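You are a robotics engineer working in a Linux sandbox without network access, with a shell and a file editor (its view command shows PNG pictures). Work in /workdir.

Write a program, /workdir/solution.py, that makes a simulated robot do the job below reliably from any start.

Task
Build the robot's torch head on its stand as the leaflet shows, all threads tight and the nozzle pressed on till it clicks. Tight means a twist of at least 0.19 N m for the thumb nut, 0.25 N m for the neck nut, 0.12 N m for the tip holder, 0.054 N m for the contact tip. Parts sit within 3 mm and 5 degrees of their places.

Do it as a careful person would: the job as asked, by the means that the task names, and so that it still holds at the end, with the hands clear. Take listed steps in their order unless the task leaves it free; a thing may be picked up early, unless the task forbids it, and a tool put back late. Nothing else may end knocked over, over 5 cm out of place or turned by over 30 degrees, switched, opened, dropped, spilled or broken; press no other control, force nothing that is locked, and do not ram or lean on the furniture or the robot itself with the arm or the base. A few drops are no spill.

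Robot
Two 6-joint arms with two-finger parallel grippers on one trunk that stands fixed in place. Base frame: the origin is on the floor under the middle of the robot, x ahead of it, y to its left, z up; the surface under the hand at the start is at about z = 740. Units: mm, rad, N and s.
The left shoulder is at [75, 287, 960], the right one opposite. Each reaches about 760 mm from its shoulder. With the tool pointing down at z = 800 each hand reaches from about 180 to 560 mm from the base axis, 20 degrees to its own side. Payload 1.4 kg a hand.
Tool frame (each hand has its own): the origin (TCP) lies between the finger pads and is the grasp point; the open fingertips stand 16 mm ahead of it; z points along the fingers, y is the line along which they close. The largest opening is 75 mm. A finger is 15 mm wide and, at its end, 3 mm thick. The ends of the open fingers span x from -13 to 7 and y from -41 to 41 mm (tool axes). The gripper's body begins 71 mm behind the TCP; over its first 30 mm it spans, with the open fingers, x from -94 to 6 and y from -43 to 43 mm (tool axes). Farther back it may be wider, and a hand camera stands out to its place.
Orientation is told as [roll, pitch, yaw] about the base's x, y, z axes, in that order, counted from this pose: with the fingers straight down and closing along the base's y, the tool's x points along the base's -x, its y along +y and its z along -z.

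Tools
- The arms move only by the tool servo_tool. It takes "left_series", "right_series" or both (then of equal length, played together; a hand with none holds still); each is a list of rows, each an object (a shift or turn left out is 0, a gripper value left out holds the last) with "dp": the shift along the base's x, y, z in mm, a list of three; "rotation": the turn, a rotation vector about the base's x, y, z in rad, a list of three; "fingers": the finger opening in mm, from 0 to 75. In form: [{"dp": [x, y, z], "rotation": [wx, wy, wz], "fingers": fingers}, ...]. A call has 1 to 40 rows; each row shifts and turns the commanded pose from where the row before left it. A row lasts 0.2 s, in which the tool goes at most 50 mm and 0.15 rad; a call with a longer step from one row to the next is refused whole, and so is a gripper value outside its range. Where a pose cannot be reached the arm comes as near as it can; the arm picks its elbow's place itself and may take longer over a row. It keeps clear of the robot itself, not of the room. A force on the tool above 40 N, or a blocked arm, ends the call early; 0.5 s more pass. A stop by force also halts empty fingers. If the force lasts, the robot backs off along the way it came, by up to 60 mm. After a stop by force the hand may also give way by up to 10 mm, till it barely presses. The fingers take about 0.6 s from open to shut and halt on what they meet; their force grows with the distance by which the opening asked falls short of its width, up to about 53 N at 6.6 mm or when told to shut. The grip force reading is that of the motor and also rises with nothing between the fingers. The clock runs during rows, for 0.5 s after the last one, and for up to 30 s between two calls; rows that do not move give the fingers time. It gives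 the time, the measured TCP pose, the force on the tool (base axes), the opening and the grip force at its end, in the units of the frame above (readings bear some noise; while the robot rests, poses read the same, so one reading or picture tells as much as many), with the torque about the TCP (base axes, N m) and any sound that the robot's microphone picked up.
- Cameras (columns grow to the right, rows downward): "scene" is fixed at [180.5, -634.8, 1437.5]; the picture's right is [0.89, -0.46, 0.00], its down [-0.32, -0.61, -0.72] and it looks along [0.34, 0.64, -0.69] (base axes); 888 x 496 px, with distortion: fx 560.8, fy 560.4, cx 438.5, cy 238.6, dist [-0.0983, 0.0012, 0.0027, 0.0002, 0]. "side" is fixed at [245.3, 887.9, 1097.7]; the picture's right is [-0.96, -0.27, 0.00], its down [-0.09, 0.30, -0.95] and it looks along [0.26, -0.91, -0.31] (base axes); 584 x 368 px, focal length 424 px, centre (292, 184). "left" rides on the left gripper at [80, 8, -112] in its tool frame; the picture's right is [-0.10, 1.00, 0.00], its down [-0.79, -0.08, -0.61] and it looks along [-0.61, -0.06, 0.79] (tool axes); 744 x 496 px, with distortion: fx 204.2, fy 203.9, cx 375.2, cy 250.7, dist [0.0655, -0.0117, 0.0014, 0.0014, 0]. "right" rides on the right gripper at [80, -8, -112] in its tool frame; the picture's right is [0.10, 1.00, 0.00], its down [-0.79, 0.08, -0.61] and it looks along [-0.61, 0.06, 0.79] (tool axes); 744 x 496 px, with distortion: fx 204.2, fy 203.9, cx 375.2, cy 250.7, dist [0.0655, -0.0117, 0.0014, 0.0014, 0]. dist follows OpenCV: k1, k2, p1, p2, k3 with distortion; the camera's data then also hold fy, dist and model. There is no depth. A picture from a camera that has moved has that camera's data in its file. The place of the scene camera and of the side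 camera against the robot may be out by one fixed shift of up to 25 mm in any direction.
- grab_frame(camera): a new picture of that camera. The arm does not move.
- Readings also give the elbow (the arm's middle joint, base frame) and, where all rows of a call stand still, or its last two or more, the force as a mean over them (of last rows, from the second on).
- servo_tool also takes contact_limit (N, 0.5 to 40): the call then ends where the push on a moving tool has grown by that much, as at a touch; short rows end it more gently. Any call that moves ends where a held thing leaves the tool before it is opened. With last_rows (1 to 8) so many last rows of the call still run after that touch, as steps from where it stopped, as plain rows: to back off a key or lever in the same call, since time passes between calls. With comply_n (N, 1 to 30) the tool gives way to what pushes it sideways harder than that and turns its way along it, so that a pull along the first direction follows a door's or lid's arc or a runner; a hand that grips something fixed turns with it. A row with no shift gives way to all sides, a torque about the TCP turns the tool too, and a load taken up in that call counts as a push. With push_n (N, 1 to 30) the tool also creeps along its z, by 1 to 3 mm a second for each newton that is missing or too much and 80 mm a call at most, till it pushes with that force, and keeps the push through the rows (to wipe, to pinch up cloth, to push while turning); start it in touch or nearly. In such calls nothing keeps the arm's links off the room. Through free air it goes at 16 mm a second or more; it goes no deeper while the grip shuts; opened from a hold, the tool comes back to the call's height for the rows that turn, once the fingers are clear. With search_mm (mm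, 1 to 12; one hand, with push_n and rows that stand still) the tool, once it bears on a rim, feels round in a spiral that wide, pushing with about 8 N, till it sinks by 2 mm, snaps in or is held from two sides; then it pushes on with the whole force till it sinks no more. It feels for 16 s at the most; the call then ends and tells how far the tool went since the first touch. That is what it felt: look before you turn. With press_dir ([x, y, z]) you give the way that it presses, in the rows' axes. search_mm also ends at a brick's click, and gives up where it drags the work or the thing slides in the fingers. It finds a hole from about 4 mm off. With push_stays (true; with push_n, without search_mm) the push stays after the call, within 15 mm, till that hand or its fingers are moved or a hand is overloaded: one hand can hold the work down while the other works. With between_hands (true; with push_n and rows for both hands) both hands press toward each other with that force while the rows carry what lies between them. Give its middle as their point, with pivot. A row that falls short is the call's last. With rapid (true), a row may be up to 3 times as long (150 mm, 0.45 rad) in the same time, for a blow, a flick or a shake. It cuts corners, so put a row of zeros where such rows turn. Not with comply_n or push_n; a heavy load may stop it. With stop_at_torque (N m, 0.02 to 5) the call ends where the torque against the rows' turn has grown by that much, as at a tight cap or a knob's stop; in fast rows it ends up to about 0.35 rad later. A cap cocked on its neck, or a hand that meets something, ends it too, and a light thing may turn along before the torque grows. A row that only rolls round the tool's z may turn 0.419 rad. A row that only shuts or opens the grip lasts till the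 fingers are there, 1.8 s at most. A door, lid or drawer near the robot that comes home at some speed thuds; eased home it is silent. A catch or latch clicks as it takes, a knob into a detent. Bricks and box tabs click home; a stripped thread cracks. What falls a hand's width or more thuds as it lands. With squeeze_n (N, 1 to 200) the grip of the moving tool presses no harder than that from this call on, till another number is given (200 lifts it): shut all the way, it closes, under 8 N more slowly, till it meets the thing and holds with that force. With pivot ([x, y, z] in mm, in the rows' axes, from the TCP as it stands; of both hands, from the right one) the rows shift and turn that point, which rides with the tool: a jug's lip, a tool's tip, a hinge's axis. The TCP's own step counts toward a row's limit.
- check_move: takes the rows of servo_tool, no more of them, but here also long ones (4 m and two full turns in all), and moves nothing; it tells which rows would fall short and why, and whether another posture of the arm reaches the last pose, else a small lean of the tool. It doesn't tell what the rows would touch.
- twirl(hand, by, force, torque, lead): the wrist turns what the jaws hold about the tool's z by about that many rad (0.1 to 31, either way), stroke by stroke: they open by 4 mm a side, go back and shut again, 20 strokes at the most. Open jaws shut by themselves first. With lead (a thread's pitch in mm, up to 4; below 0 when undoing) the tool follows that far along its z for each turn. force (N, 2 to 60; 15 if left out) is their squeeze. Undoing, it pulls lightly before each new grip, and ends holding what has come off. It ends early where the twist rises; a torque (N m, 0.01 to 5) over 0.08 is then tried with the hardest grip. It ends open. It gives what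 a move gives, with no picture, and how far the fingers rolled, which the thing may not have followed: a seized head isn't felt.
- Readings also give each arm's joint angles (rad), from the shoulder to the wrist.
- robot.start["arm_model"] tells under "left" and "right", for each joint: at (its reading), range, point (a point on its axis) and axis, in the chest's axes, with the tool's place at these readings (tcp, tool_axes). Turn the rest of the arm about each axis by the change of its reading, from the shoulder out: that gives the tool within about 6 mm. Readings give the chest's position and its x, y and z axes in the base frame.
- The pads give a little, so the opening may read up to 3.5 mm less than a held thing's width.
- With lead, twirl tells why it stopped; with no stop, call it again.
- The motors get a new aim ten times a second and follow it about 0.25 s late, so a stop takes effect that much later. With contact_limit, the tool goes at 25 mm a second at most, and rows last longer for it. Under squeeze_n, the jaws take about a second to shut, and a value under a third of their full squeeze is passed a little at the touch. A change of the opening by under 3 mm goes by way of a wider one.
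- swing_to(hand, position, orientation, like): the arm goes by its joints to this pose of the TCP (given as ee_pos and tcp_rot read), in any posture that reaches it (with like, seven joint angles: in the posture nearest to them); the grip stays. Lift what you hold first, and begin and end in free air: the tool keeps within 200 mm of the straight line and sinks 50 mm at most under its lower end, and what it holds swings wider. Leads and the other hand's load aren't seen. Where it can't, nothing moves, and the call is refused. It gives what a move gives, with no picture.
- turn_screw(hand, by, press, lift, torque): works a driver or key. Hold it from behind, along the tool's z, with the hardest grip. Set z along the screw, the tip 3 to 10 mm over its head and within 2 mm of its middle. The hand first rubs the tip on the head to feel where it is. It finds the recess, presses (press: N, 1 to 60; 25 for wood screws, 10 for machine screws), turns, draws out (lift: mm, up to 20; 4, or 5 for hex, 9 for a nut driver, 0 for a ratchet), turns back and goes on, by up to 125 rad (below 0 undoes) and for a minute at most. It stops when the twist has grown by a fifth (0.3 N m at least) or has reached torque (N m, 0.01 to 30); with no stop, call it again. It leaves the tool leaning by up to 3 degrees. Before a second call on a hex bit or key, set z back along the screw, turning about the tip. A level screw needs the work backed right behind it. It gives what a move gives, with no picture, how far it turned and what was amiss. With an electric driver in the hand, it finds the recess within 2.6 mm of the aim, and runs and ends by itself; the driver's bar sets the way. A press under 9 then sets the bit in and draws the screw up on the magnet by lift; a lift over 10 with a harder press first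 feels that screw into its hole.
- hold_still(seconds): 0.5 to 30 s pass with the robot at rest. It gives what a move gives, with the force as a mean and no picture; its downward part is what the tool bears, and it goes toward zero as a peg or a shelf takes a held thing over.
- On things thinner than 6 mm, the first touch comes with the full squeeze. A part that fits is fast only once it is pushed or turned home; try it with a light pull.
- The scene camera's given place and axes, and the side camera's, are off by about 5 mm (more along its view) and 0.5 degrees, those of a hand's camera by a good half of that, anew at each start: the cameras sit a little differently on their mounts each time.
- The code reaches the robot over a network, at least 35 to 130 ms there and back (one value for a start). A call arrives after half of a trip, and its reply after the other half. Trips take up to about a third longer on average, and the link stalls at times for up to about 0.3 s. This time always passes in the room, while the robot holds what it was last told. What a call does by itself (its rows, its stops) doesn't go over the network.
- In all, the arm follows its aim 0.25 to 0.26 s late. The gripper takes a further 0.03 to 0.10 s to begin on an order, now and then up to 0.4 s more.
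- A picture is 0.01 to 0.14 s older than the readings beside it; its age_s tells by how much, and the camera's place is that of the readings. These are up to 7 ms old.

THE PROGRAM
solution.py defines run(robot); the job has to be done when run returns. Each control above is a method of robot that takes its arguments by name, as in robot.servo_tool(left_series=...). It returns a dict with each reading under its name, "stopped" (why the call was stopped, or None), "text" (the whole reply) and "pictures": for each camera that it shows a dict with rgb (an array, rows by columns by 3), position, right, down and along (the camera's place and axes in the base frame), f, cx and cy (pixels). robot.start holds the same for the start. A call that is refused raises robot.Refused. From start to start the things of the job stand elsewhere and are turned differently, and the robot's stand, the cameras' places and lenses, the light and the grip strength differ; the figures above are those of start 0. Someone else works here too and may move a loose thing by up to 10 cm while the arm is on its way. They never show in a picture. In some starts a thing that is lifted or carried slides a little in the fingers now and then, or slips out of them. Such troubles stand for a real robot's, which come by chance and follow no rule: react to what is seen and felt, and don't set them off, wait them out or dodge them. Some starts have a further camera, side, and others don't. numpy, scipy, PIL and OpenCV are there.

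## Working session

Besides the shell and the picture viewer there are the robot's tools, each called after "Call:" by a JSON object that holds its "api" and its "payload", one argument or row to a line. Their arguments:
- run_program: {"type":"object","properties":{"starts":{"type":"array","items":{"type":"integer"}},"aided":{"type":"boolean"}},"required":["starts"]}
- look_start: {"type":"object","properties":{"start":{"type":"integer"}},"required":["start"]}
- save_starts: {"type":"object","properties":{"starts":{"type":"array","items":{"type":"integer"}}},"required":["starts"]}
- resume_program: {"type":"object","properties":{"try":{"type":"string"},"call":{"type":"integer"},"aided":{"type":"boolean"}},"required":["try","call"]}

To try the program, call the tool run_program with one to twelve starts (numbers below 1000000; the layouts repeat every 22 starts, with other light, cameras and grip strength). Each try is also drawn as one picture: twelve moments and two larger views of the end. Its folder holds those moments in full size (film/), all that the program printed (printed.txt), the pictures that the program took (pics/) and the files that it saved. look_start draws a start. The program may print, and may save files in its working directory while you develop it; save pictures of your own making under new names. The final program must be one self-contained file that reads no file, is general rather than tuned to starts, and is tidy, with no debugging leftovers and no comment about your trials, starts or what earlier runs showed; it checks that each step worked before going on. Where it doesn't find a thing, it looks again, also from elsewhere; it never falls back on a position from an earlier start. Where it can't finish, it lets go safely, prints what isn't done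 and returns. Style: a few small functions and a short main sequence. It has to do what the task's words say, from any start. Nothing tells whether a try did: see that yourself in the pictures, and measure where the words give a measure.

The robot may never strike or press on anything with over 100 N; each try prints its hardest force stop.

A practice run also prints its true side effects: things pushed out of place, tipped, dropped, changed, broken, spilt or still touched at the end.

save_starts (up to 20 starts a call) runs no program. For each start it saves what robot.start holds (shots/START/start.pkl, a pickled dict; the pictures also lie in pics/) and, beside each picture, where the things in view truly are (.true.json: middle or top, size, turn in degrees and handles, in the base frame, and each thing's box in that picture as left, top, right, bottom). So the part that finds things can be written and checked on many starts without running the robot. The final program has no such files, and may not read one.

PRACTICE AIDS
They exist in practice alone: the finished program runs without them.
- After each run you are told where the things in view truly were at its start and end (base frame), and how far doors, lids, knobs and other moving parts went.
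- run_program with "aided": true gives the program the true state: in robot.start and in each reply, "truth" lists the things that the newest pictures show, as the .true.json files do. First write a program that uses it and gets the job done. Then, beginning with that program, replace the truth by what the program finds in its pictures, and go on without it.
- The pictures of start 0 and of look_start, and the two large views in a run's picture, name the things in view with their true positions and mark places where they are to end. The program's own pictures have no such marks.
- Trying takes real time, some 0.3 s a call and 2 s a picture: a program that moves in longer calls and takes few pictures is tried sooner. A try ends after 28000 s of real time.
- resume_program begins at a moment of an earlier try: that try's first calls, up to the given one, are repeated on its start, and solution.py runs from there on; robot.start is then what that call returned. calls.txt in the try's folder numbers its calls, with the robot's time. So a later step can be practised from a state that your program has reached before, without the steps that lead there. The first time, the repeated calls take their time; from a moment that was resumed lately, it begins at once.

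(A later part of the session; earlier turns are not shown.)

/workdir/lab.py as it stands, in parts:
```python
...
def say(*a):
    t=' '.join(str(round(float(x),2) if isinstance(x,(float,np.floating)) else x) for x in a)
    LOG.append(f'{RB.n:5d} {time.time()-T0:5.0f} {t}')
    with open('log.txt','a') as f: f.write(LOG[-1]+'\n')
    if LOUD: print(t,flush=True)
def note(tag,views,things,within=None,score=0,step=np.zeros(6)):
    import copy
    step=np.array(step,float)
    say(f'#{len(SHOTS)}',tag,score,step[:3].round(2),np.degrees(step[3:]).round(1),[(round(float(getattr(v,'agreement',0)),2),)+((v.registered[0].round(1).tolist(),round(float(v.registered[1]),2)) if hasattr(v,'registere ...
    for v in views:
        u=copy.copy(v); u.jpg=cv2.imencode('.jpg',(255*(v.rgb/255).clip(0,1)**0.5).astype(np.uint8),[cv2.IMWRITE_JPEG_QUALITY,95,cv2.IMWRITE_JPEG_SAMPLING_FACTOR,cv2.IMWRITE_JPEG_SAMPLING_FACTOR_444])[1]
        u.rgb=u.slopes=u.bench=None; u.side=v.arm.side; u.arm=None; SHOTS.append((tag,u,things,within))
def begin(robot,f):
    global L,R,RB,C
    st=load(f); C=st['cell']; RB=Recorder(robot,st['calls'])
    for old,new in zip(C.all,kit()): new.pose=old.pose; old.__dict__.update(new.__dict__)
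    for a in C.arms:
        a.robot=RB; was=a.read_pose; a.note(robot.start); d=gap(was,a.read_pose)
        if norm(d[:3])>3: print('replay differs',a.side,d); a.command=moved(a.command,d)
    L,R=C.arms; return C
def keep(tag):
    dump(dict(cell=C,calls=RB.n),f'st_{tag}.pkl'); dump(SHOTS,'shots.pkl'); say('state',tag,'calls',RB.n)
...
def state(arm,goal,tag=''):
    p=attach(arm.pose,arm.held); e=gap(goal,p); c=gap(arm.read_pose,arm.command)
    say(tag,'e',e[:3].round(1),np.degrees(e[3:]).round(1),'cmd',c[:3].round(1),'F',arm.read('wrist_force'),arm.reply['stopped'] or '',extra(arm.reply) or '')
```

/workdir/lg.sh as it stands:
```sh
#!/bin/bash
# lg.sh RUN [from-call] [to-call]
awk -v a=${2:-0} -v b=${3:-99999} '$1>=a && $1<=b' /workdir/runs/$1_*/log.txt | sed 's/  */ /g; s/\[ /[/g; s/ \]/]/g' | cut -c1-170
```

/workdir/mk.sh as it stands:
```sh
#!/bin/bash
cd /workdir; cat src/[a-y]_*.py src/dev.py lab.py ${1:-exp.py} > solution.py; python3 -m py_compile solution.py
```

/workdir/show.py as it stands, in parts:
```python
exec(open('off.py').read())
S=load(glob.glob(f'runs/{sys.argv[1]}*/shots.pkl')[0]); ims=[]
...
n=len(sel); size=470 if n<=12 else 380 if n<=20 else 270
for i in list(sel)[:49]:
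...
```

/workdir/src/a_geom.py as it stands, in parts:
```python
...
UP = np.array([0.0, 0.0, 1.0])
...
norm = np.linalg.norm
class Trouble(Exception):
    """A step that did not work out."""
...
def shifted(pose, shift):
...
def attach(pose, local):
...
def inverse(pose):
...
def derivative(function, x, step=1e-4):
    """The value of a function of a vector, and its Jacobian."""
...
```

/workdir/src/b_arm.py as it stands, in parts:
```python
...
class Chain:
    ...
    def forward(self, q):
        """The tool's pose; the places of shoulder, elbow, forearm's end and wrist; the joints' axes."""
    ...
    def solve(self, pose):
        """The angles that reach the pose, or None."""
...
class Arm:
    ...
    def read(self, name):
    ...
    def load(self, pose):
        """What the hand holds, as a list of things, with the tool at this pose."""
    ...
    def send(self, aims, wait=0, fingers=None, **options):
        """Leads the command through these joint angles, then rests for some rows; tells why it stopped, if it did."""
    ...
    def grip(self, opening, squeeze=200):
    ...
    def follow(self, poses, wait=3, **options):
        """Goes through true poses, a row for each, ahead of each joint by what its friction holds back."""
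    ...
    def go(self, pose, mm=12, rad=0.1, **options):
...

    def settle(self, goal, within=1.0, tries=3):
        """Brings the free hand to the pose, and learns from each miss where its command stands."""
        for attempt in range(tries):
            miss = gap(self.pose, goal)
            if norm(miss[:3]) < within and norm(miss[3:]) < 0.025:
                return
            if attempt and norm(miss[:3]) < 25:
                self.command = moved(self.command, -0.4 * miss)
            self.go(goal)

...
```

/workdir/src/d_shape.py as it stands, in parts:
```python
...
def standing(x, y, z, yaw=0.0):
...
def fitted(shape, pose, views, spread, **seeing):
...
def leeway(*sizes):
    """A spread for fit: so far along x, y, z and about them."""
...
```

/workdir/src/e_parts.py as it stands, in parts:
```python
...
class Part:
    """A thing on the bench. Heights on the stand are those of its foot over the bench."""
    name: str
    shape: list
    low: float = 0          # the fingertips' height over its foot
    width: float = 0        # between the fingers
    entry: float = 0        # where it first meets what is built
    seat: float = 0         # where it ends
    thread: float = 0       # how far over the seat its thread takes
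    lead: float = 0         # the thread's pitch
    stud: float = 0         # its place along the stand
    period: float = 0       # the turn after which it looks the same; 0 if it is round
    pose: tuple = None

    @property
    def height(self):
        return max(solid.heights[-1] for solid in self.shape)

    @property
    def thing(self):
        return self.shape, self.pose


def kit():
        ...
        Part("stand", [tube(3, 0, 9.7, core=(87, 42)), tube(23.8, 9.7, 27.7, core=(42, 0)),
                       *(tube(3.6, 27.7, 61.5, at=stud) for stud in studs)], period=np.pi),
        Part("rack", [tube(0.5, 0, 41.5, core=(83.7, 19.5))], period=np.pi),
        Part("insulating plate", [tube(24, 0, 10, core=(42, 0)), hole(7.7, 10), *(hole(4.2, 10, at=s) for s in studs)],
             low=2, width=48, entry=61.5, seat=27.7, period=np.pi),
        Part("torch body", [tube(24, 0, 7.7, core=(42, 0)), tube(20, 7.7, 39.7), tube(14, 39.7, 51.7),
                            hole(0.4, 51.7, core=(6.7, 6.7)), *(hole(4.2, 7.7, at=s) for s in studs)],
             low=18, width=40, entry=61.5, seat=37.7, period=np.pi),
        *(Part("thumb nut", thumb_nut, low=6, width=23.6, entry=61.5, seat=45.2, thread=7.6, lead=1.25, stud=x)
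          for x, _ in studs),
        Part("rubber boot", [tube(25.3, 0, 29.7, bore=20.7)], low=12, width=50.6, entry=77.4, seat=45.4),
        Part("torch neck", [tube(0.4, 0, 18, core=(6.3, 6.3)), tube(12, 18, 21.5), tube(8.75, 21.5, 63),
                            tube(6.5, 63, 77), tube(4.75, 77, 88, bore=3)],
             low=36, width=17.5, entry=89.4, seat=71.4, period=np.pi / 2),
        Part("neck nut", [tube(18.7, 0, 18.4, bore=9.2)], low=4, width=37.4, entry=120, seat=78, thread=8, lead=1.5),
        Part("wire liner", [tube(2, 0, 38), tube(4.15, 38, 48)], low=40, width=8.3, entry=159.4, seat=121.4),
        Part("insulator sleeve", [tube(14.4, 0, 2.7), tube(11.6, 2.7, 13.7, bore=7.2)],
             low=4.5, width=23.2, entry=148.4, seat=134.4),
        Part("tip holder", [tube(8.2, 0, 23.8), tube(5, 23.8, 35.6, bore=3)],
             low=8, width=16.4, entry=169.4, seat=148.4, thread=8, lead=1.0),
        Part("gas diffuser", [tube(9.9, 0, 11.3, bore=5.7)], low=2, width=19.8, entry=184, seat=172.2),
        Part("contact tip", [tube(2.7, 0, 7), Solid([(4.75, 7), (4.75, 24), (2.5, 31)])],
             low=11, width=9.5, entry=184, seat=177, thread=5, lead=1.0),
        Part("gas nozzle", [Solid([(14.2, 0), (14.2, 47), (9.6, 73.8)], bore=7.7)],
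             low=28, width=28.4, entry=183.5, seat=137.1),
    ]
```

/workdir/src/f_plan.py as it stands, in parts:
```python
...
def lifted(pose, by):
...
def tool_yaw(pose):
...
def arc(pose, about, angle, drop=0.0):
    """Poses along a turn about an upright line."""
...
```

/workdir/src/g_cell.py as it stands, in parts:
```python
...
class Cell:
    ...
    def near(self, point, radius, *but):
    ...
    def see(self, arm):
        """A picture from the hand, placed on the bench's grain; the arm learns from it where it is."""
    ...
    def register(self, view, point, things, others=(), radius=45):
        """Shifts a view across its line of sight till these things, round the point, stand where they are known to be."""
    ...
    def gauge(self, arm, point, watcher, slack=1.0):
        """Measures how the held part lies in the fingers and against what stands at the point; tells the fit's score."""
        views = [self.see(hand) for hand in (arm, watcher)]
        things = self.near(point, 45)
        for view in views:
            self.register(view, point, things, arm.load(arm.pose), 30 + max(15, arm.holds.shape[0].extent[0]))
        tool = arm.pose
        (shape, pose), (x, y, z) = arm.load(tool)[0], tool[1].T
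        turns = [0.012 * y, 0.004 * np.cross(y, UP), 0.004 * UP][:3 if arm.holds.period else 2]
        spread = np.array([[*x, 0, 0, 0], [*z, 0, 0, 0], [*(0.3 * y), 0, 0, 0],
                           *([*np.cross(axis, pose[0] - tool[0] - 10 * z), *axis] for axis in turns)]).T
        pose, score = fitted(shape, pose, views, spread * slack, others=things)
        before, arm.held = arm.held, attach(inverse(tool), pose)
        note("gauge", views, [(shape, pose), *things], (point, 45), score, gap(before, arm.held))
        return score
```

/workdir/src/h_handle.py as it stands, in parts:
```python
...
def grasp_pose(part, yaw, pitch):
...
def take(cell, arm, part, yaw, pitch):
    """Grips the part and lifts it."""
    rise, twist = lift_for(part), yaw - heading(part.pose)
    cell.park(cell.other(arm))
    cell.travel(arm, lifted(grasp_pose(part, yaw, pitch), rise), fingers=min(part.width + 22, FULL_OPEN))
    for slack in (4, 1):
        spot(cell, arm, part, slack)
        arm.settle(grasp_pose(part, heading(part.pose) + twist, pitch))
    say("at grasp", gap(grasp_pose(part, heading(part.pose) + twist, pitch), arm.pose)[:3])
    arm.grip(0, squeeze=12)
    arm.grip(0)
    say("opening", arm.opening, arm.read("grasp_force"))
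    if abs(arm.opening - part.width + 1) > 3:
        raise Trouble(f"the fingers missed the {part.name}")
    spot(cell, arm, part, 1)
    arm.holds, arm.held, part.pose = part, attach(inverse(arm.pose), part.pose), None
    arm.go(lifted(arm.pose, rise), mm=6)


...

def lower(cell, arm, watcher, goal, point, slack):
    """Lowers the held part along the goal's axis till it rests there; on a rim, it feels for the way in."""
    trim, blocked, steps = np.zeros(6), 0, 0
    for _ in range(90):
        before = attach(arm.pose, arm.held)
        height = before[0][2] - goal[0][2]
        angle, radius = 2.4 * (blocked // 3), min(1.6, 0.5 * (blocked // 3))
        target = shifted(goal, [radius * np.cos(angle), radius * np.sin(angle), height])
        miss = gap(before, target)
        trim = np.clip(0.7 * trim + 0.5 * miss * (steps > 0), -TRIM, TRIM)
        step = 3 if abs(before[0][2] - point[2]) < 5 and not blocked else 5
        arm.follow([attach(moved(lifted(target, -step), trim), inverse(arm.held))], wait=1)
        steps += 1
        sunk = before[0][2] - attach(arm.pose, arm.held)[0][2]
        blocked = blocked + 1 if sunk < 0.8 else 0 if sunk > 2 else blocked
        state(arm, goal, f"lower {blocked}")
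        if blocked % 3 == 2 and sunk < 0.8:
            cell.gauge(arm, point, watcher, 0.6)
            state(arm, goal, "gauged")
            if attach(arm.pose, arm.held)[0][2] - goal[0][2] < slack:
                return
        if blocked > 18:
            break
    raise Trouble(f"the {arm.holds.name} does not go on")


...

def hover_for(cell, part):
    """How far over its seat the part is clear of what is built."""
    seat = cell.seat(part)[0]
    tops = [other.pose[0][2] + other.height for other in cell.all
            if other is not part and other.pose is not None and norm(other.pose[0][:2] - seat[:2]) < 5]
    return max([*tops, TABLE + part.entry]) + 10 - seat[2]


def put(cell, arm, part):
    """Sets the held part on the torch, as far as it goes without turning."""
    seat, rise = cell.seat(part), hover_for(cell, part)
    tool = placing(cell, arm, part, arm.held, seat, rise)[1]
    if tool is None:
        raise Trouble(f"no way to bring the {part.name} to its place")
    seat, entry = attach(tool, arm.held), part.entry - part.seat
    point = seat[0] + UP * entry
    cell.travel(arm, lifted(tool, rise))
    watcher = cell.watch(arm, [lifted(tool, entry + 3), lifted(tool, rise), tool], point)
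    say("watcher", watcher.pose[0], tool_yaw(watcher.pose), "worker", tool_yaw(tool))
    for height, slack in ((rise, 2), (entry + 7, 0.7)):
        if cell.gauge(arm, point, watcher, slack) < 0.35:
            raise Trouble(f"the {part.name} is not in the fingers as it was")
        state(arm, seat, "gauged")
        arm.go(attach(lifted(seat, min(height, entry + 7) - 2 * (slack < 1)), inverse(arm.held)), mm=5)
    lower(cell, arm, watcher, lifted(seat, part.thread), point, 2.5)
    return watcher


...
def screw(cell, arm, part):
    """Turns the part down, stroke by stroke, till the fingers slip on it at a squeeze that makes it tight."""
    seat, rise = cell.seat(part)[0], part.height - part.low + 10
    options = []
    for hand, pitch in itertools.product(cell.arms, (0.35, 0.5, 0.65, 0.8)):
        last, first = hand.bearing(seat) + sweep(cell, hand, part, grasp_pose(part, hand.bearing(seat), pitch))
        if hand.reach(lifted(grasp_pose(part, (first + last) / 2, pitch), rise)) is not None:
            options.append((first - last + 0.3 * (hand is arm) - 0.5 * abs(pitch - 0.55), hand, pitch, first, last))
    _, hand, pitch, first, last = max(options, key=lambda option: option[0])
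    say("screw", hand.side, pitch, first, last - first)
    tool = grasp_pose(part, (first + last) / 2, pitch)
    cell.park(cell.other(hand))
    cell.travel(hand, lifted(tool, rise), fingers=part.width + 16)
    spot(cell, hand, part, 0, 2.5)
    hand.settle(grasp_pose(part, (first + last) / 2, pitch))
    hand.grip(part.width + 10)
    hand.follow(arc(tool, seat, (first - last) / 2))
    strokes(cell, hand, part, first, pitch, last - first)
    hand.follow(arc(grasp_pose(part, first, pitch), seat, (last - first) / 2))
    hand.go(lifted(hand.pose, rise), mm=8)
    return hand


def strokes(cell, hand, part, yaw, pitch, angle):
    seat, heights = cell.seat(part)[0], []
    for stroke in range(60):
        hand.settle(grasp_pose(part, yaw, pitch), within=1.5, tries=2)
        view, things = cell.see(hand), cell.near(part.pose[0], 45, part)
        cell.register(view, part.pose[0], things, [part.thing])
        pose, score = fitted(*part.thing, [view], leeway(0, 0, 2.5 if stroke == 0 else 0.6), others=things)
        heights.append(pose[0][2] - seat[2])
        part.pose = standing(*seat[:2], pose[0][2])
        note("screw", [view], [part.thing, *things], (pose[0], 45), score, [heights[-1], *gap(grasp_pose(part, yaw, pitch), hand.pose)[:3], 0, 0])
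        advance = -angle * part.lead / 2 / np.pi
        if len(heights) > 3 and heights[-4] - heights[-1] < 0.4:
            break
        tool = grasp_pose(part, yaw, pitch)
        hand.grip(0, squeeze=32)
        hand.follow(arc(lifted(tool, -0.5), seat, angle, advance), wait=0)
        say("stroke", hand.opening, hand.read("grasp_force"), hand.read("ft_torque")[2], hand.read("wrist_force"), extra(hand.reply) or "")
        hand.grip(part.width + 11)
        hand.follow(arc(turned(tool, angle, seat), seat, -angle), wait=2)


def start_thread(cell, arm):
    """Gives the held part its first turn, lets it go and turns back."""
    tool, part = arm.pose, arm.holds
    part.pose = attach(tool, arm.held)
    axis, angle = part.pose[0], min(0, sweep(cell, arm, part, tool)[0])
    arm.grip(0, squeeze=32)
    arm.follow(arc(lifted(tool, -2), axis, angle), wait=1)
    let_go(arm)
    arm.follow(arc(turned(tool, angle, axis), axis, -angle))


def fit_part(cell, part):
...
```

View /workdir/runs/035_start2/film.png

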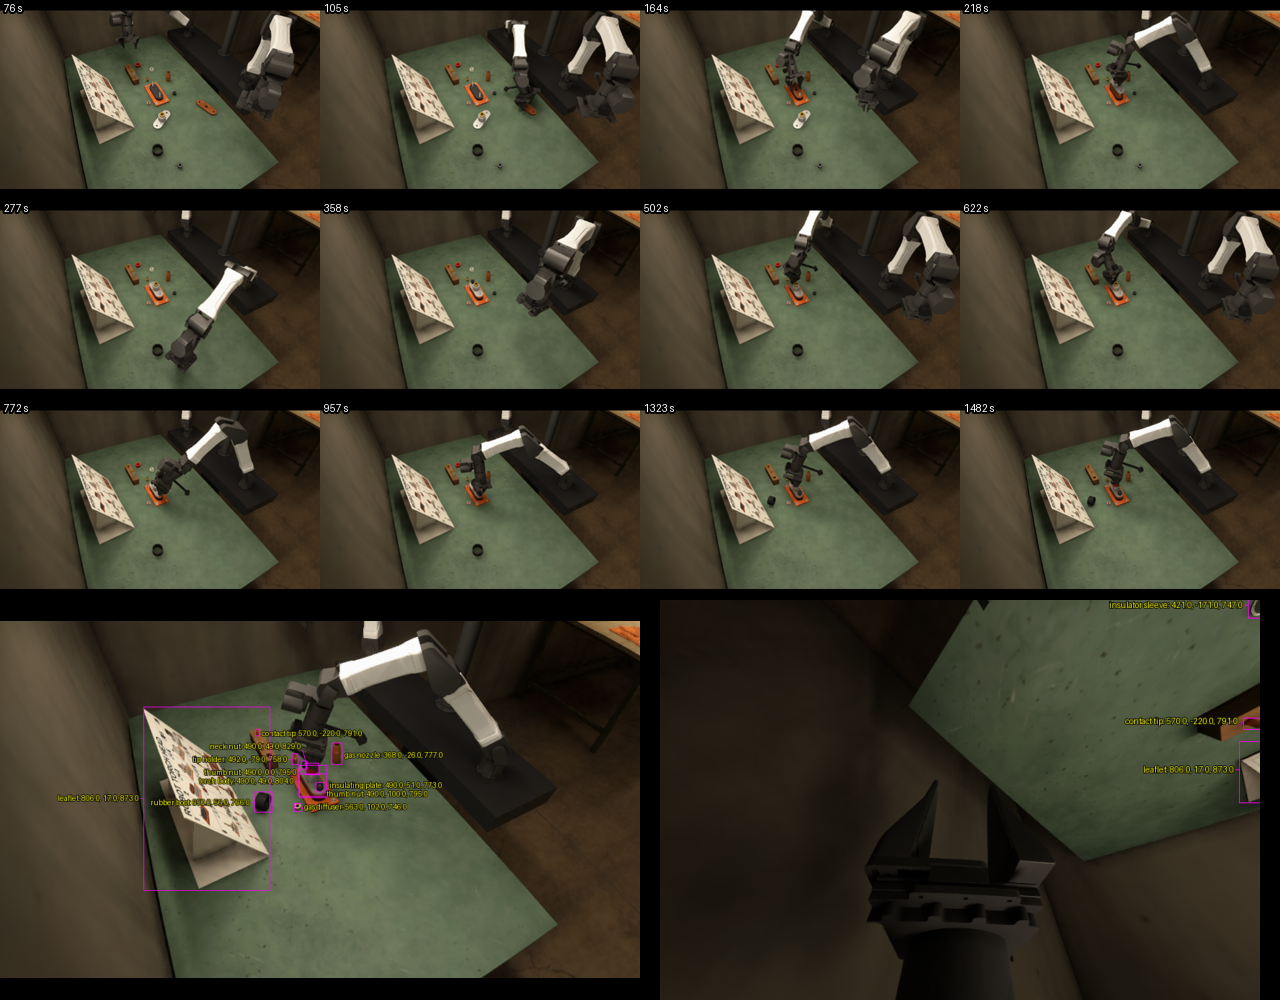

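```bash
cd /workdir
python3 - <<'E'
def sub(f,a,b):
    s=open(f).read(); assert s.count(a)==1,(f,a,s.count(a)); open(f,'w').write(s.replace(a,b))
s=open('src/h_handle.py').read()
i=s.index('def strokes'); j=s.index('def start_thread')
s=s[:i]+'''def strokes(cell, hand, part, middle, pitch, widest):
    seat, heights, turns, stalls, yaw = cell.seat(part)[0], [], [], 0, middle
    for stroke in range(70):
        view, things = cell.see(hand), cell.near(part.pose[0], 45, part)
        cell.register(view, part.pose[0], things, [part.thing])
        pose, score = fitted(*part.thing, [view], leeway(0, 0, 2.5 if stroke == 0 else 0.6), others=things)
        heights.append(pose[0][2] - seat[2])
        part.pose = standing(*seat[:2], pose[0][2])
        note("screw", [view], [part.thing, *things], (pose[0], 45), score, [heights[-1], 0, 0, 0, 0, 0])
        if stalls >= 3 or len(heights) > 5 and heights[-6] - heights[-1] < 0.3:
            break
        angle = min(widest, 1.0 if stalls or len(heights) > 1 and heights[-2] - heights[-1] < 0.08 * part.lead * turns[-1] else 9)
        turns.append(angle)
        tool = grasp_pose(part, middle + angle / 2, pitch)
        hand.follow(arc(grasp_pose(part, yaw, pitch), seat, middle + angle / 2 - yaw), wait=2)
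        hand.settle(tool, within=1.5, tries=2)
        hand.grip(0, squeeze=part.squeeze)
        stopped = hand.follow(arc(lifted(tool, -0.5), seat, -angle, angle * part.lead / 2 / np.pi), wait=0, stop_at_torque=1.4 * part.tight)
        stalls = stalls + 1 if stopped else 0
        say("stroke", angle, hand.opening, hand.read("grasp_force"), hand.read("ft_torque")[2], hand.read("wrist_force"), middle + angle / 2 - tool_yaw(hand.pose))
        hand.grip(part.width + 11)
        yaw = tool_yaw(hand.pose)
        hand.follow(arc(grasp_pose(part, yaw, pitch), seat, middle - yaw), wait=2)
        yaw = middle


'''+s[j:]
s=s.replace('''    hand.follow(arc(tool, seat, (first - last) / 2))
    strokes(cell, hand, part, first, pitch, last - first)
    hand.follow(arc(grasp_pose(part, first, pitch), seat, (last - first) / 2))
''','''    strokes(cell, hand, part, (first + last) / 2, pitch, first - last)
''').replace('arm.grip(0, squeeze=32)','arm.grip(0, squeeze=part.squeeze)')
open('src/h_handle.py','w').write(s)
sub('src/e_parts.py','''    stud: float''','''    tight: float = 0        # the twist that the thread needs, in N m
    stud: float''')
sub('src/e_parts.py','''    @property
    def thing''','''    @property
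    def squeeze(self):
        """The grip at which the fingers slip at about twice the twist that is needed."""
        return 4200 * self.tight / self.width

    @property
    def thing''')
sub('src/e_parts.py','lead=1.25, stud=x','lead=1.25, tight=0.19, stud=x')
sub('src/e_parts.py','seat=78, thread=8, lead=1.5','seat=79.3, thread=5, lead=1.5, tight=0.25')
sub('src/e_parts.py','seat=148.4, thread=8, lead=1.0','seat=148.4, thread=8, lead=1.0, tight=0.12')
sub('src/e_parts.py','thread=5, lead=1.0)','thread=5, lead=1.0, tight=0.054)')
E
cat > exp.py <<'E'
STATE,TODO='/tmp/st_s2.pkl',[0,1,5,7,8]
def run(robot):
    C=begin(robot,STATE)
    try:
        for i in TODO:
            fit_part(C,C.parts[i]); keep(i+1)
    except Exception: print(traceback.format_exc()[-700:]); keep('x')
    print('\n'.join(l for l in LOG if any(k in l for k in('plan','rests','state')))[-1500:])
E
./mk.sh
```

```text
(no output)
```

Call:
{"api": "resume_program", "payload": {
  "try": "007_start2",
  "call": 44
}}

```text
start 2: the program ran to its end; ended at 423 s after 171 calls; force stops 0; side effects: th liner is still touched; picture: runs/036_start2/film.png
truly, at the start (base frame, mm): insulating plate middle [276.0, 270.0, 745.0], turned 108.0 degrees; torch body middle [542.0, 234.0, 766.0], turned 31.0 degrees; rubber boot middle [641.0, 386.0, 755.0], turned 47.0 degrees; torch neck middle [570.0, -105.0, 808.0], turned -90.0 degrees; wire liner middle [570.0, -165.0, 768.0], turned -90.0 degrees; insulator sleeve middle [421.0, -171.0, 747.0], turned -28.0 degrees; gas diffuser middle [563.0, 102.0, 746.0], turned -148.0 degrees; thumb nut middle [582.0, 495.0, 749.0], turned -35.0 degrees; thumb nut middle [391.0, 100.0, 749.0], turned 23.0 degrees; neck nut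 middle [493.0, -252.0, 749.0], turned 111.0 degrees; tip holder middle [492.0, -79.0, 758.0], turned 58.0 degrees; contact tip middle [570.0, -220.0, 791.0], turned -90.0 degrees; gas nozzle middle [368.0, -26.0, 777.0], turned 160.0 degrees
truly, at the end (base frame, mm): insulating plate middle [491.0, 51.0, 773.0], turned 90.0 degrees; torch body middle [491.0, 50.0, 804.0], turned 90.0 degrees; rubber boot middle [641.0, 386.0, 755.0], turned 47.0 degrees; torch neck middle [491.0, 50.0, 856.0], turned -90.0 degrees; wire liner middle [492.0, 50.0, 924.0], turned -63.0 degrees; insulator sleeve middle [421.0, -171.0, 747.0], turned -28.0 degrees; gas diffuser middle [563.0, 102.0, 746.0], turned -148.0 degrees; thumb nut middle [582.0, 495.0, 749.0], turned -35.0 degrees; thumb nut middle [391.0, 100.0, 749.0], turned 23.0 degrees; neck nut middle [493.0, -252.0, 749.0], turned 111.0 degrees; tip holder middle [492.0, -79.0, 758.0], turned 58.0 degrees; contact tip middle [570.0, -220.0, 791.0], turned -90.0 degrees; gas nozzle middle [368.0, -26.0, 777.0], turned 160.0 degrees; leaflet middle [806.0, 17.0, 873.0], turned -86.0 degrees
Traceback (most recent call last):
  File "solution.py", line 1243, in run
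    fit_part(C,C.parts[i]); keep(i+1)
    ~~~~~~~~^^^^^^^^^^^^^^
  File "solution.py", line 1164, in fit_part
    cell.park(put(cell, arm, part))
              ~~~^^^^^^^^^^^^^^^^^
  File "solution.py", line 1083, in put
    lower(cell, arm, watcher, lifted(seat, part.thread), point, 2.5)
    ~~~~~^^^^^^^^^^^^^^^^^^^^^^^^^^^^^^^^^^^^^^^^^^^^^^^^^^^^^^^^^^^
  File "solution.py", line 1053, in lower
    raise Trouble(f"the {arm.holds.name} does not go on")
<run_path>.Trouble: the wire liner does not go on

   44     1 plan insulating plate right 2.82 1.89 0.75
   87    68 rests [ 1.41  0.6  -0.04  0.    0.    3.14]
   87    68 state 1 calls 87
   87    68 plan torch body left 1.6 -0.89 0.55
  125   149 rests [ 0.12 -0.53  0.42  0.    0.    3.14]
  125   149 state 2 calls 125
  125   150 plan torch neck right 1.23 0.61 0.65
  162   218 rests [ 0.01  0.9   1.01  0.    0.   -3.14]
  162   218 state 6 calls 162
  162   219 plan wire liner right 3.57 0.26 0.65
  215   297 state x calls 215
```

```bash
cd /workdir && ./lg.sh 036 162; python3 show.py 036 $(python3 -c "
exec(open('off.py').read())
S=load(glob.glob('runs/036*/shots.pkl')[0]); n=len(S); print(f'{n-19}-{n-8}')")
```

```text
 162 218 #29 spot 0.62 [0.01 0.9 1.28] [0. 0. -0.] [(0.75,)]
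 162 218 rests [0.01 0.9 1.01 0. 0. -3.14]
 162 218 state 6 calls 162
 162 219 plan wire liner right 3.57 0.26 0.65
 164 222 #30 spot 0.65 [-0.11 -0.54 0.] [0. 0. 0.] [(0.82,)]
 168 226 #31 spot 0.58 [0.41 0.2 0.] [0. 0. 0.] [(0.71,)]
 169 227 at grasp [-0.41 0.38 -0.63]
 171 228 opening 8.1 8.2
 172 229 #32 spot 0.57 [0.12 0.28 0.] [0. 0. 0.] [(0.74,)]
 177 244 watcher [506.39 192.38 906.91] 0.05 worker 0.71
 179 247 #33 gauge 0.68 [0.57 0.11 -0.27] [0.1 -0.4 -0.] [(0.67, [0.0, 0.0, 0.1], 0.64), (0.83, [0.6, 0.4, 0.8], 0.58)]
 179 247 gauged e [-1.4 0.6 48.2] [0.1 -0. -0.2] cmd [0.7 0.9 0.8] F [-3.4 -3.1 -1.8] 
 182 251 #35 gauge 0.68 [-0.16 0.01 0.36] [0. -0. -0.] [(0.67, [0.2, 0.0, 0.2], 0.64), (0.82, [0.6, 0.4, 1.0], 0.58)]
 182 251 gauged e [-1.1 -0.7 44.9] [-0. 0.2 0.2] cmd [1.1 2. -0.9] F [-1.3 0.5 1.9] 
 184 254 lower 0 e [0.3 0.1 38.6] [0.1 -0.1 0.] cmd [1.1 0.6 -0.2] F [3.2 3. 3.7] 
 185 256 lower 1 e [2.3 2.4 37.9] [0.5 -0.5 0.2] cmd [-0.6 -1.3 -2.9] F [-1.5 -1.3 0.5] 
 186 256 lower 2 e [4.1 3.1 37.2] [0.6 -0.8 0.1] cmd [-5.3 -5.1 -5.6] F [0.7 -0.4 2.4] 
 188 260 #37 gauge 0.57 [1.18 0.11 -1.41] [-0. 0.5 0.] [(0.66, [-0.1, 0.4, 0.4], 0.64), (0.84, [0.6, 0.4, 1.0], 0.6)]
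 188 260 gauged e [3.1 2.2 37.6] [0.4 -0.5 0.] cmd [-5.3 -5.1 -5.6] F [0.7 -0.4 2.4] 
 189 262 lower 3 e [3.4 2.2 37.8] [0.5 -0.6 -0.1] cmd [-6.1 -4.6 -4.7] F [4. 3.6 4.4] 
 190 264 lower 4 e [2. 3.4 37.9] [0.5 -0.6 0.2] cmd [-5.7 -5.9 -4.5] F [0.3 -0.2 1.4] 
 191 264 lower 5 e [2.6 2.6 37.6] [0.5 -0.6 -0.] cmd [-6.2 -6. -5.3] F [0.1 -0.3 1.9] 
 193 267 #39 gauge 0.59 [0.16 0.06 -0.54] [-0. 0.2 0.] [(0.67, [0.1, 0.5, 0.6], 0.63), (0.83, [0.5, 0.3, 1.0], 0.6)]
 193 268 gauged e [2.6 1.8 37.7] [0.4 -0.4 -0.] cmd [-6.2 -6. -5.3] F [0.1 -0.3 1.9] 
 194 269 lower 6 e [1.8 2.5 37.9] [0.4 -0.3 0.1] cmd [-5.8 -5.5 -5.1] F [-3.1 -2.7 -0.1] 
 195 270 lower 7 e [2.9 0.8 38.1] [0.4 -0.6 -0.] cmd [-5.4 -6.5 -4.7] F [5.5 4.2 5.1] 
 196 271 lower 8 e [2.7 1.8 37.7] [0.6 -0.7 0.1] cmd [-5.8 -6.5 -5.8] F [5.1 4. 6.2] 
 198 274 #41 gauge 0.58 [0.29 0.03 -0.33] [-0. 0.2 0.] [(0.66, [0.0, 0.5, 0.6], 0.63), (0.82, [0.6, 0.3, 1.0], 0.59)]
 198 274 gauged e [2.4 1.8 37.6] [0.5 -0.5 -0.] cmd [-5.8 -6.5 -5.8] F [5.1 4. 6.2] 
 199 275 lower 9 e [2.7 1.5 37.6] [0.4 -0.6 0.] cmd [-5.8 -6.7 -6.3] F [-2.2 -1.7 1.5] 
 200 277 lower 10 e [2. 3.2 37.1] [0.4 -0.5 0.2] cmd [-4.6 -4.4 -6.3] F [-4.9 -4.9 0.6] 
 201 278 lower 11 e [2.3 2.6 37.1] [0.4 -0.5 0.1] cmd [-3.9 -4.8 -6.8] F [-0.6 -1.6 3.5] 
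 203 281 #43 gauge 0.58 [0.26 0.01 -0.45] [-0. 0.2 0.] [(0.67, [-0.0, 0.6, 0.6], 0.63), (0.83, [0.5, 0.3, 0.9], 0.59)]
 203 281 gauged e [2.4 1.9 37.7] [0.2 -0.3 0.1] cmd [-3.9 -4.8 -6.8] F [-0.6 -1.6 3.5] 
 204 283 lower 12 e [1.9 2.8 37.6] [0.2 -0.3 0.2] cmd [-3.9 -4.5 -6.9] F [-3.2 -3.8 1.2] 
 205 284 lower 13 e [2.2 3.1 38.3] [0.8 -0.7 -0.2] cmd [-6.8 -6.8 -5.] F [4.7 3.9 4.1] 
 206 285 lower 14 e [0.9 1.2 37.6] [0.4 -0.5 0.1] cmd [-5.2 -5.8 -6.2] F [-4. -3.9 -0.1] 
 208 288 #45 gauge 0.56 [-0.17 -0.01 0.89] [-0. 0.1 0.] [(0.66, [-0.4, 0.4, 0.0], 0.64), (0.83, [-0.9, -1.0, 1.4], 0.56)]
 208 288 gauged e [1.8 1.7 37.8] [0.4 -0.5 -0.1] cmd [-5.2 -5.8 -6.2] F [-4. -3.9 -0.1] 
 209 290 lower 15 e [2.8 1.7 38.6] [0.7 -0.8 -0.1] cmd [-7.8 -5.1 -5.1] F [5.1 3.5 4.5] 
 210 291 lower 16 e [3.4 1.3 37.8] [0.3 -0.6 0.2] cmd [-5.3 -5.2 -6.] F [-4.7 -4.7 -0.5] 
 211 291 lower 17 e [4. 1.2 37.8] [0.5 -0.3 0.2] cmd [-6.3 -5. -6.8] F [-4.8 -3.5 -0.1] 
 213 295 #47 gauge 0.56 [0.19 0.02 -0.22] [-0. 0.2 0.] [(0.65, [0.3, 0.2, 0.4], 0.64), (0.83, [-0.0, -0.1, 1.0], 0.59)]
 213 295 gauged e [2.2 2.4 37.5] [0.3 -0.2 0.5] cmd [-6.3 -5. -6.8] F [-4.8 -3.5 -0.1] 
 214 296 lower 18 e [3.3 1.7 38.] [0.5 -0.5 0.] cmd [-4.4 -6.7 -4.9] F [-2.7 -1.5 0.3] 
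 215 297 lower 19 e [0.9 4.4 37.4] [0.7 -0.3 -0.1] cmd [-4.9 -5.3 -6.4] F [2.3 1.1 3.4] 
 215 297 state x calls 215
```

View /workdir/v/a.png

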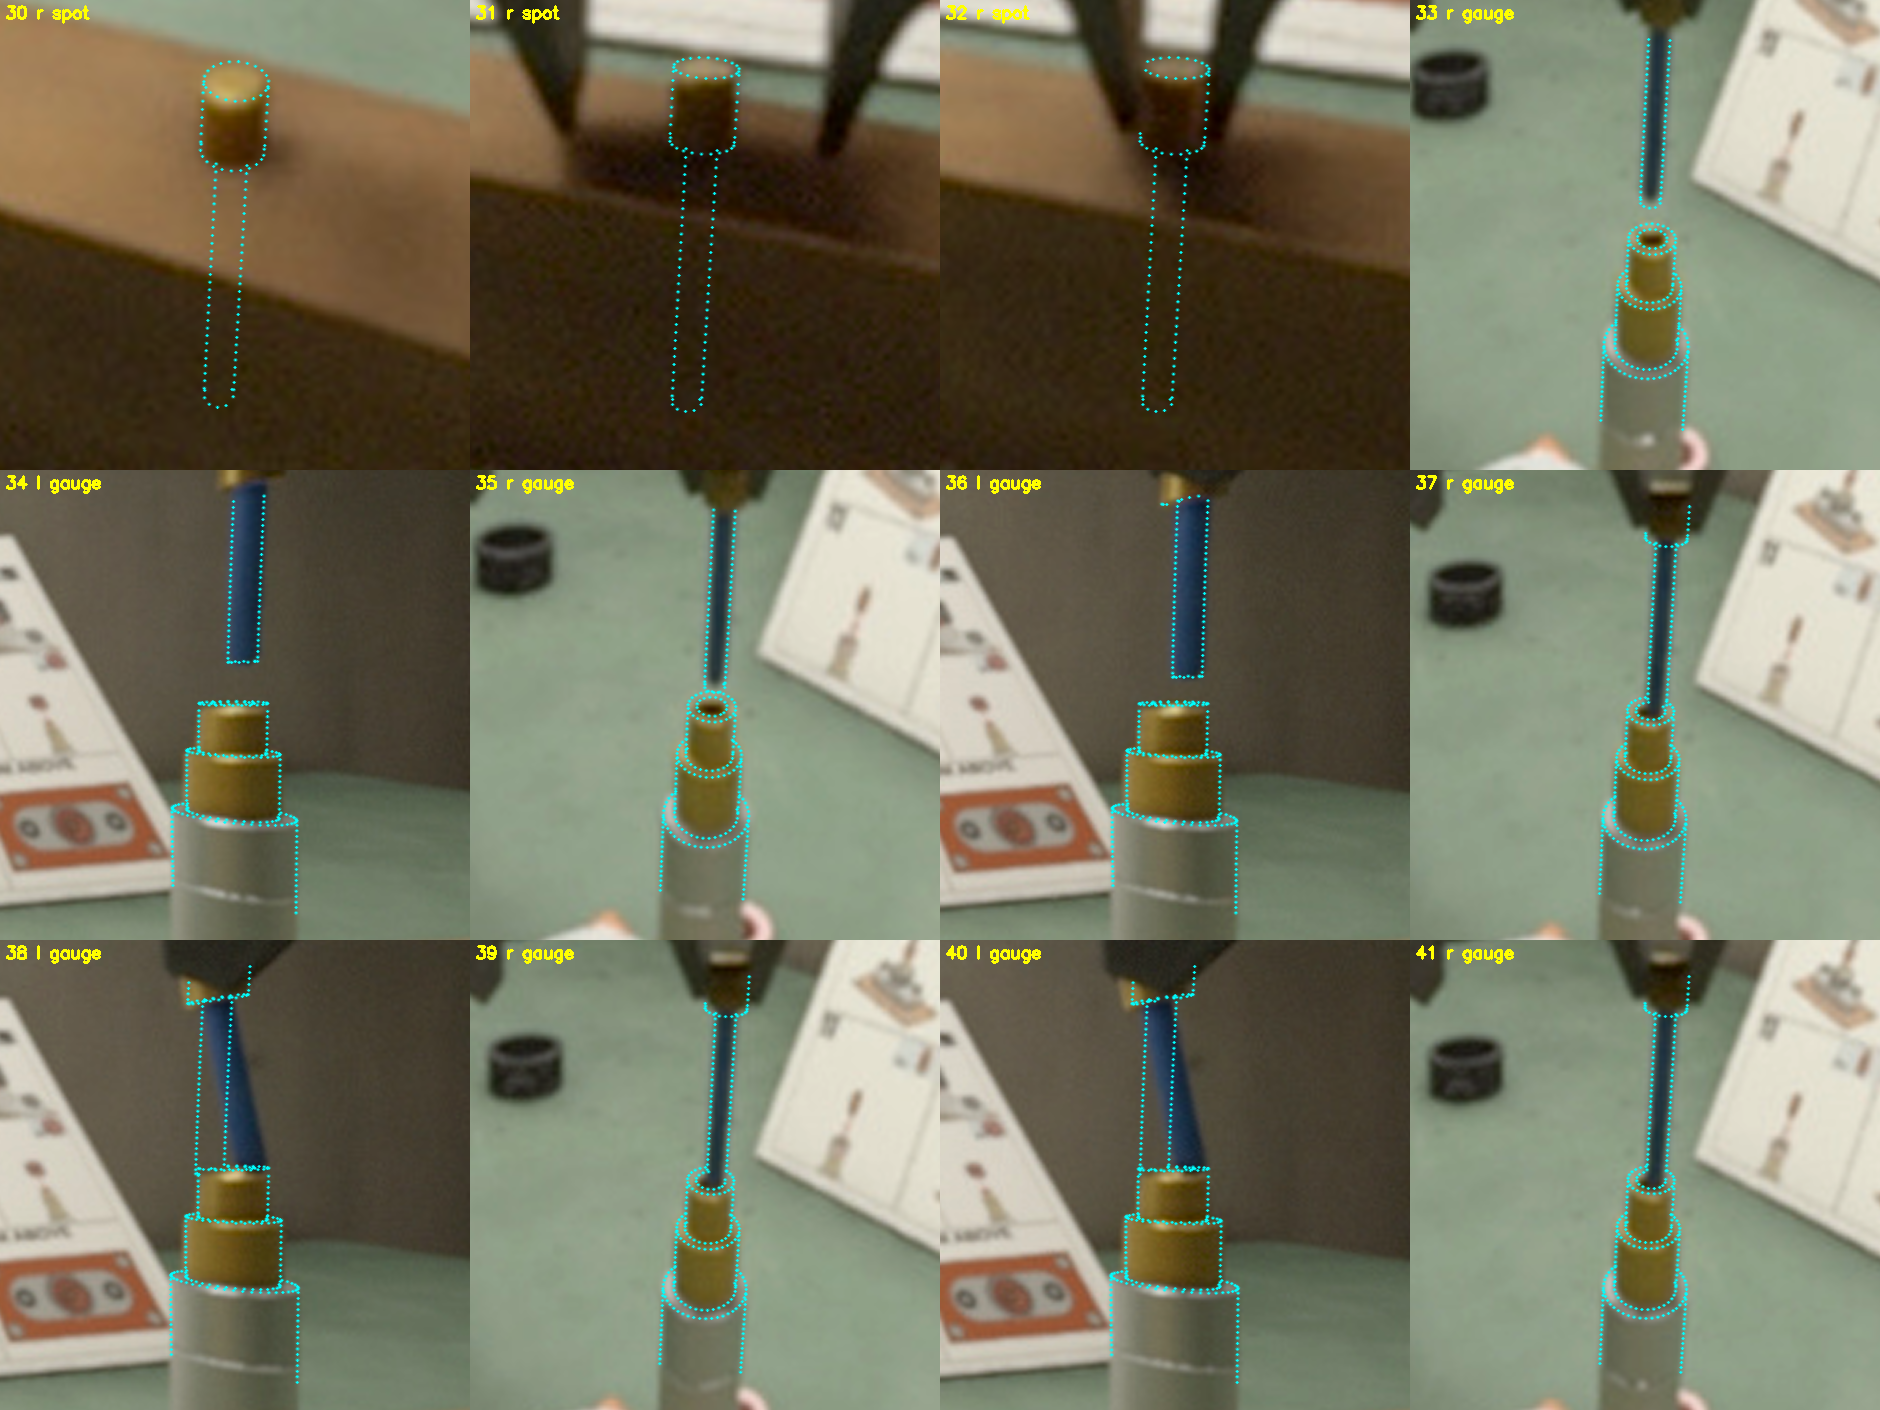

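```bash
cd /workdir && sed -n 166,174p runs/036_start2/calls.txt; sed -n 132,138p runs/034_start2/calls.txt
cat > exp2.py <<'E'
def run(robot):
    print(robot.start['right_opening'],robot.start['right_grasp_force'])
    for k in range(3):
        r=robot.hold_still(seconds=0.5); print(r['right_opening'],r['right_grasp_force'])
    for k in range(2):
        r=robot.servo_tool(right_series=[dict(dp=[0,0,0],fingers=0)],squeeze_n=200); print(r['right_opening'],r['right_grasp_force'])
    for f in (3,0,14,0):
        r=robot.servo_tool(right_series=[dict(dp=[0,0,0],fingers=f)]); print(f,r['right_opening'],r['right_grasp_force'])
E
cp exp2.py solution.py
```

```text
166 363.5 s servo_tool
167 364.9 s servo_tool
168 364.9 s grab_frame
169 366.6 s servo_tool
170 368.8 s servo_tool
171 369.5 s servo_tool
172 369.6 s grab_frame
173 372.9 s servo_tool
174 378.9 s servo_tool
132 282.1 s servo_tool
133 282.1 s grab_frame
134 284.8 s servo_tool
135 286.0 s servo_tool
136 286.1 s grab_frame
137 288.3 s servo_tool
138 297.3 s servo_tool
```

Call:
{"api": "resume_program", "payload": {
  "try": "036_start2",
  "call": 171
}}

```text
start 2: the program ran to its end; ended at 378 s after 9 calls; force stops 0; side effects: th liner is still touched; picture: runs/037_start2/film.png
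truly, at the start (base frame, mm): insulating plate middle [276.0, 270.0, 745.0], turned 108.0 degrees; torch body middle [542.0, 234.0, 766.0], turned 31.0 degrees; rubber boot middle [641.0, 386.0, 755.0], turned 47.0 degrees; torch neck middle [570.0, -105.0, 808.0], turned -90.0 degrees; wire liner middle [570.0, -165.0, 768.0], turned -90.0 degrees; insulator sleeve middle [421.0, -171.0, 747.0], turned -28.0 degrees; gas diffuser middle [563.0, 102.0, 746.0], turned -148.0 degrees; thumb nut middle [582.0, 495.0, 749.0], turned -35.0 degrees; thumb nut middle [391.0, 100.0, 749.0], turned 23.0 degrees; neck nut middle [493.0, -252.0, 749.0], turned 111.0 degrees; tip holder middle [492.0, -79.0, 758.0], turned 58.0 degrees; contact tip middle [570.0, -220.0, 791.0], turned -90.0 degrees; gas nozzle middle [368.0, -26.0, 777.0], turned 160.0 degrees
truly, at the end (base frame, mm): insulating plate middle [491.0, 51.0, 773.0], turned 90.0 degrees; torch body middle [491.0, 51.0, 804.0], turned 90.0 degrees; rubber boot middle [641.0, 386.0, 755.0], turned 47.0 degrees; torch neck middle [491.0, 51.0, 856.0], turned -90.0 degrees; wire liner middle [570.0, -164.0, 768.0], turned -91.0 degrees; insulator sleeve middle [421.0, -171.0, 747.0], turned -28.0 degrees; gas diffuser middle [563.0, 102.0, 746.0], turned -148.0 degrees; thumb nut middle [582.0, 495.0, 749.0], turned -35.0 degrees; thumb nut middle [391.0, 100.0, 749.0], turned 23.0 degrees; neck nut middle [493.0, -252.0, 749.0], turned 111.0 degrees; tip holder middle [492.0, -79.0, 758.0], turned 58.0 degrees; contact tip middle [570.0, -220.0, 791.0], turned -90.0 degrees; gas nozzle middle [368.0, -26.0, 777.0], turned 160.0 degrees; leaflet middle [806.0, 17.0, 873.0], turned -86.0 degrees
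7.7 31.2
7.7 31.3
7.7 31.0
7.7 31.1
7.7 32.0
7.7 30.9
3 7.2 46.9
0 7.2 46.7
14 14.8 0.0
0 7.2 56.3
```

```bash
cd /workdir
python3 - <<'E'
def sub(f,a,b):
    s=open(f).read(); assert s.count(a)==1,(f,a,s.count(a)); open(f,'w').write(s.replace(a,b))
s=open('src/h_handle.py').read()
i=s.index('def lower'); j=s.index('def hover_for')
s=s[:i]+'''def sink(arm, axis, floor, rim):
    """Lowers the held part along an upright line till its foot is at the floor or something bears it.

    It goes slowly and presses lightly near the height of the rim.
    """
    lag, aside, foot = 0.0, np.zeros(2), attach(arm.pose, arm.held)[0]
    while foot[2] > floor + 0.7 and lag < (6 if foot[2] < rim - 4 else 3.2):
        drop = min(1.5 if abs(foot[2] - rim) < 3.5 or lag > 2 else 4, foot[2] - floor)
        miss = axis - foot[:2]
        shift = np.clip(aside + 0.8 * miss * (norm(miss) > (0.7 if foot[2] < rim - 3 else 0.2)), -5, 5) - aside
        before, aside = foot, aside + shift
        if arm.nudge(shift, drop):
            return
        foot = attach(arm.pose, arm.held)[0]
        lag = max(0.0, lag + drop - before[2] + foot[2])
        state(arm, standing(*axis, floor if floor else rim), f"sink {lag:.1f}")


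def lower(cell, arm, watcher, goal, point, slack):
    """Lowers the held part to the goal. Where it meets a rim, it rises and aims anew, each time a little elsewhere."""
    rim = point[2]
    for attempt in range(12):
        axis = goal[0][:2] + 0.35 * np.sqrt(max(attempt - 1, 0)) * np.array([np.cos(2.4 * attempt), np.sin(2.4 * attempt)])
        for height in (13, 9)[attempt == 0:]:
            arm.go(attach((np.r_[axis, rim + height], goal[1]), inverse(arm.held)), mm=6)
        for height in (4.5, 2.5):
            sink(arm, axis, rim + height, rim)
            cell.gauge(arm, point, watcher, 0.7)
            state(arm, (np.r_[axis, rim], goal[1]), "gauged")
        sink(arm, axis, 0, rim)
        cell.gauge(arm, point, watcher, 0.7)
        state(arm, goal, "blocked")
        rim = attach(arm.pose, arm.held)[0][2]
        if rim < goal[0][2] + slack:
            return
    raise Trouble(f"the {arm.holds.name} does not go on")


'''+s[j:]
i=s.index('    for height, slack in ((rise, 2)'); j=s.index('    lower(cell, arm, watcher, lifted(seat')
s=s[:i]+'''    if cell.gauge(arm, point, watcher, 2) < 0.35:
        raise Trouble(f"the {part.name} is not in the fingers as it was")
    state(arm, seat, "gauged")
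'''+s[j:]
s=s.replace('''    arm.grip(0, squeeze=12)
''','').replace('''    arm.grip(0, squeeze=part.squeeze)
    arm.follow(arc(lifted(tool, -2)''','''    arm.follow(arc(lifted(tool, -2)''').replace('TABLE + part.entry]) + 10','TABLE + part.entry]) + 14')
open('src/h_handle.py','w').write(s)
sub('src/b_arm.py','''    def settle(''','''    def nudge(self, shift, drop):
        """Goes on downward, and shifts the tool a little by the two joints that stick least."""
        q = self.chain.solve(shifted(self.command, -UP * drop))
        slope = derivative(lambda q: self.chain.forward(q)[0][0], q)[1]
        q[[0, 2]] += np.linalg.solve(slope[:2, [0, 2]], shift)
        return self.send([q], 1)

    def settle(''')
sub('src/g_cell.py','''        pose, score = fitted(shape, pose, views, spread * slack, others=things)
''','''        near, far = (fitted(shape, pose, views, spread * size, others=things) for size in (slack, [2.5, 2.5, 1, 8, 2, 2][:len(spread.T)]))
        pose, score = far if far[1] > near[1] + 0.025 else near
''')
sub('src/g_cell.py','note("gauge", views','note("gauge" + " FAR" * (pose is far[0]), views')
sub('src/e_parts.py','entry=89.4, seat=71.4','entry=89.4, seat=72')
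sub('src/e_parts.py','entry=159.4, seat=121.4','entry=160, seat=122')
sub('src/e_parts.py','entry=148.4, seat=134.4','entry=149, seat=135')
sub('src/e_parts.py','entry=169.4, seat=148.4','entry=170, seat=149')
sub('src/e_parts.py','entry=184, seat=172.2','entry=184.6, seat=172.8')
sub('src/e_parts.py','entry=184, seat=177,','entry=184.6, seat=177.6,')
E
sed -i "s#^STATE.*#STATE,TODO='/workdir/runs/036_start2/st_6.pkl',[7,8]#" exp.py && ./mk.sh
```

```text
(no output)
```

Call:
{"api": "resume_program", "payload": {
  "try": "036_start2",
  "call": 162
}}

```text
start 2: the program ran to its end; ended at 528 s after 102 calls; force stops 0; side effects: none; picture: runs/038_start2/film.png
truly, at the start (base frame, mm): insulating plate middle [276.0, 270.0, 745.0], turned 108.0 degrees; torch body middle [542.0, 234.0, 766.0], turned 31.0 degrees; rubber boot middle [641.0, 386.0, 755.0], turned 47.0 degrees; torch neck middle [570.0, -105.0, 808.0], turned -90.0 degrees; wire liner middle [570.0, -165.0, 768.0], turned -90.0 degrees; insulator sleeve middle [421.0, -171.0, 747.0], turned -28.0 degrees; gas diffuser middle [563.0, 102.0, 746.0], turned -148.0 degrees; thumb nut middle [582.0, 495.0, 749.0], turned -35.0 degrees; thumb nut middle [391.0, 100.0, 749.0], turned 23.0 degrees; neck nut middle [493.0, -252.0, 749.0], turned 111.0 degrees; tip holder middle [492.0, -79.0, 758.0], turned 58.0 degrees; contact tip middle [570.0, -220.0, 791.0], turned -90.0 degrees; gas nozzle middle [368.0, -26.0, 777.0], turned 160.0 degrees
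truly, at the end (base frame, mm): insulating plate middle [490.0, 50.0, 773.0], turned 90.0 degrees; torch body middle [491.0, 51.0, 804.0], turned 90.0 degrees; rubber boot middle [641.0, 386.0, 755.0], turned 47.0 degrees; torch neck middle [491.0, 51.0, 856.0], turned -90.0 degrees; wire liner middle [491.0, 51.0, 886.0], turned -63.0 degrees; insulator sleeve middle [491.0, 51.0, 883.0], turned -12.0 degrees; gas diffuser middle [563.0, 102.0, 746.0], turned -148.0 degrees; thumb nut middle [582.0, 495.0, 749.0], turned -35.0 degrees; thumb nut middle [391.0, 100.0, 749.0], turned 23.0 degrees; neck nut middle [493.0, -252.0, 749.0], turned 111.0 degrees; tip holder middle [492.0, -79.0, 758.0], turned 58.0 degrees; contact tip middle [570.0, -220.0, 791.0], turned -90.0 degrees; gas nozzle middle [368.0, -26.0, 777.0], turned 160.0 degrees; leaflet middle [806.0, 17.0, 873.0], turned -86.0 degrees
  162   187 plan wire liner right 3.47 0.26 0.65
  212   268 rests [-0.3   0.43 -1.06  0.    0.   -2.68]
  212   268 state 8 calls 212
  212   268 plan insulator sleeve right 1.72 0.34 0.65
  264   398 rests [-0.54  0.84  0.85  0.    0.   -1.78]
  264   398 state 9 calls 264
```

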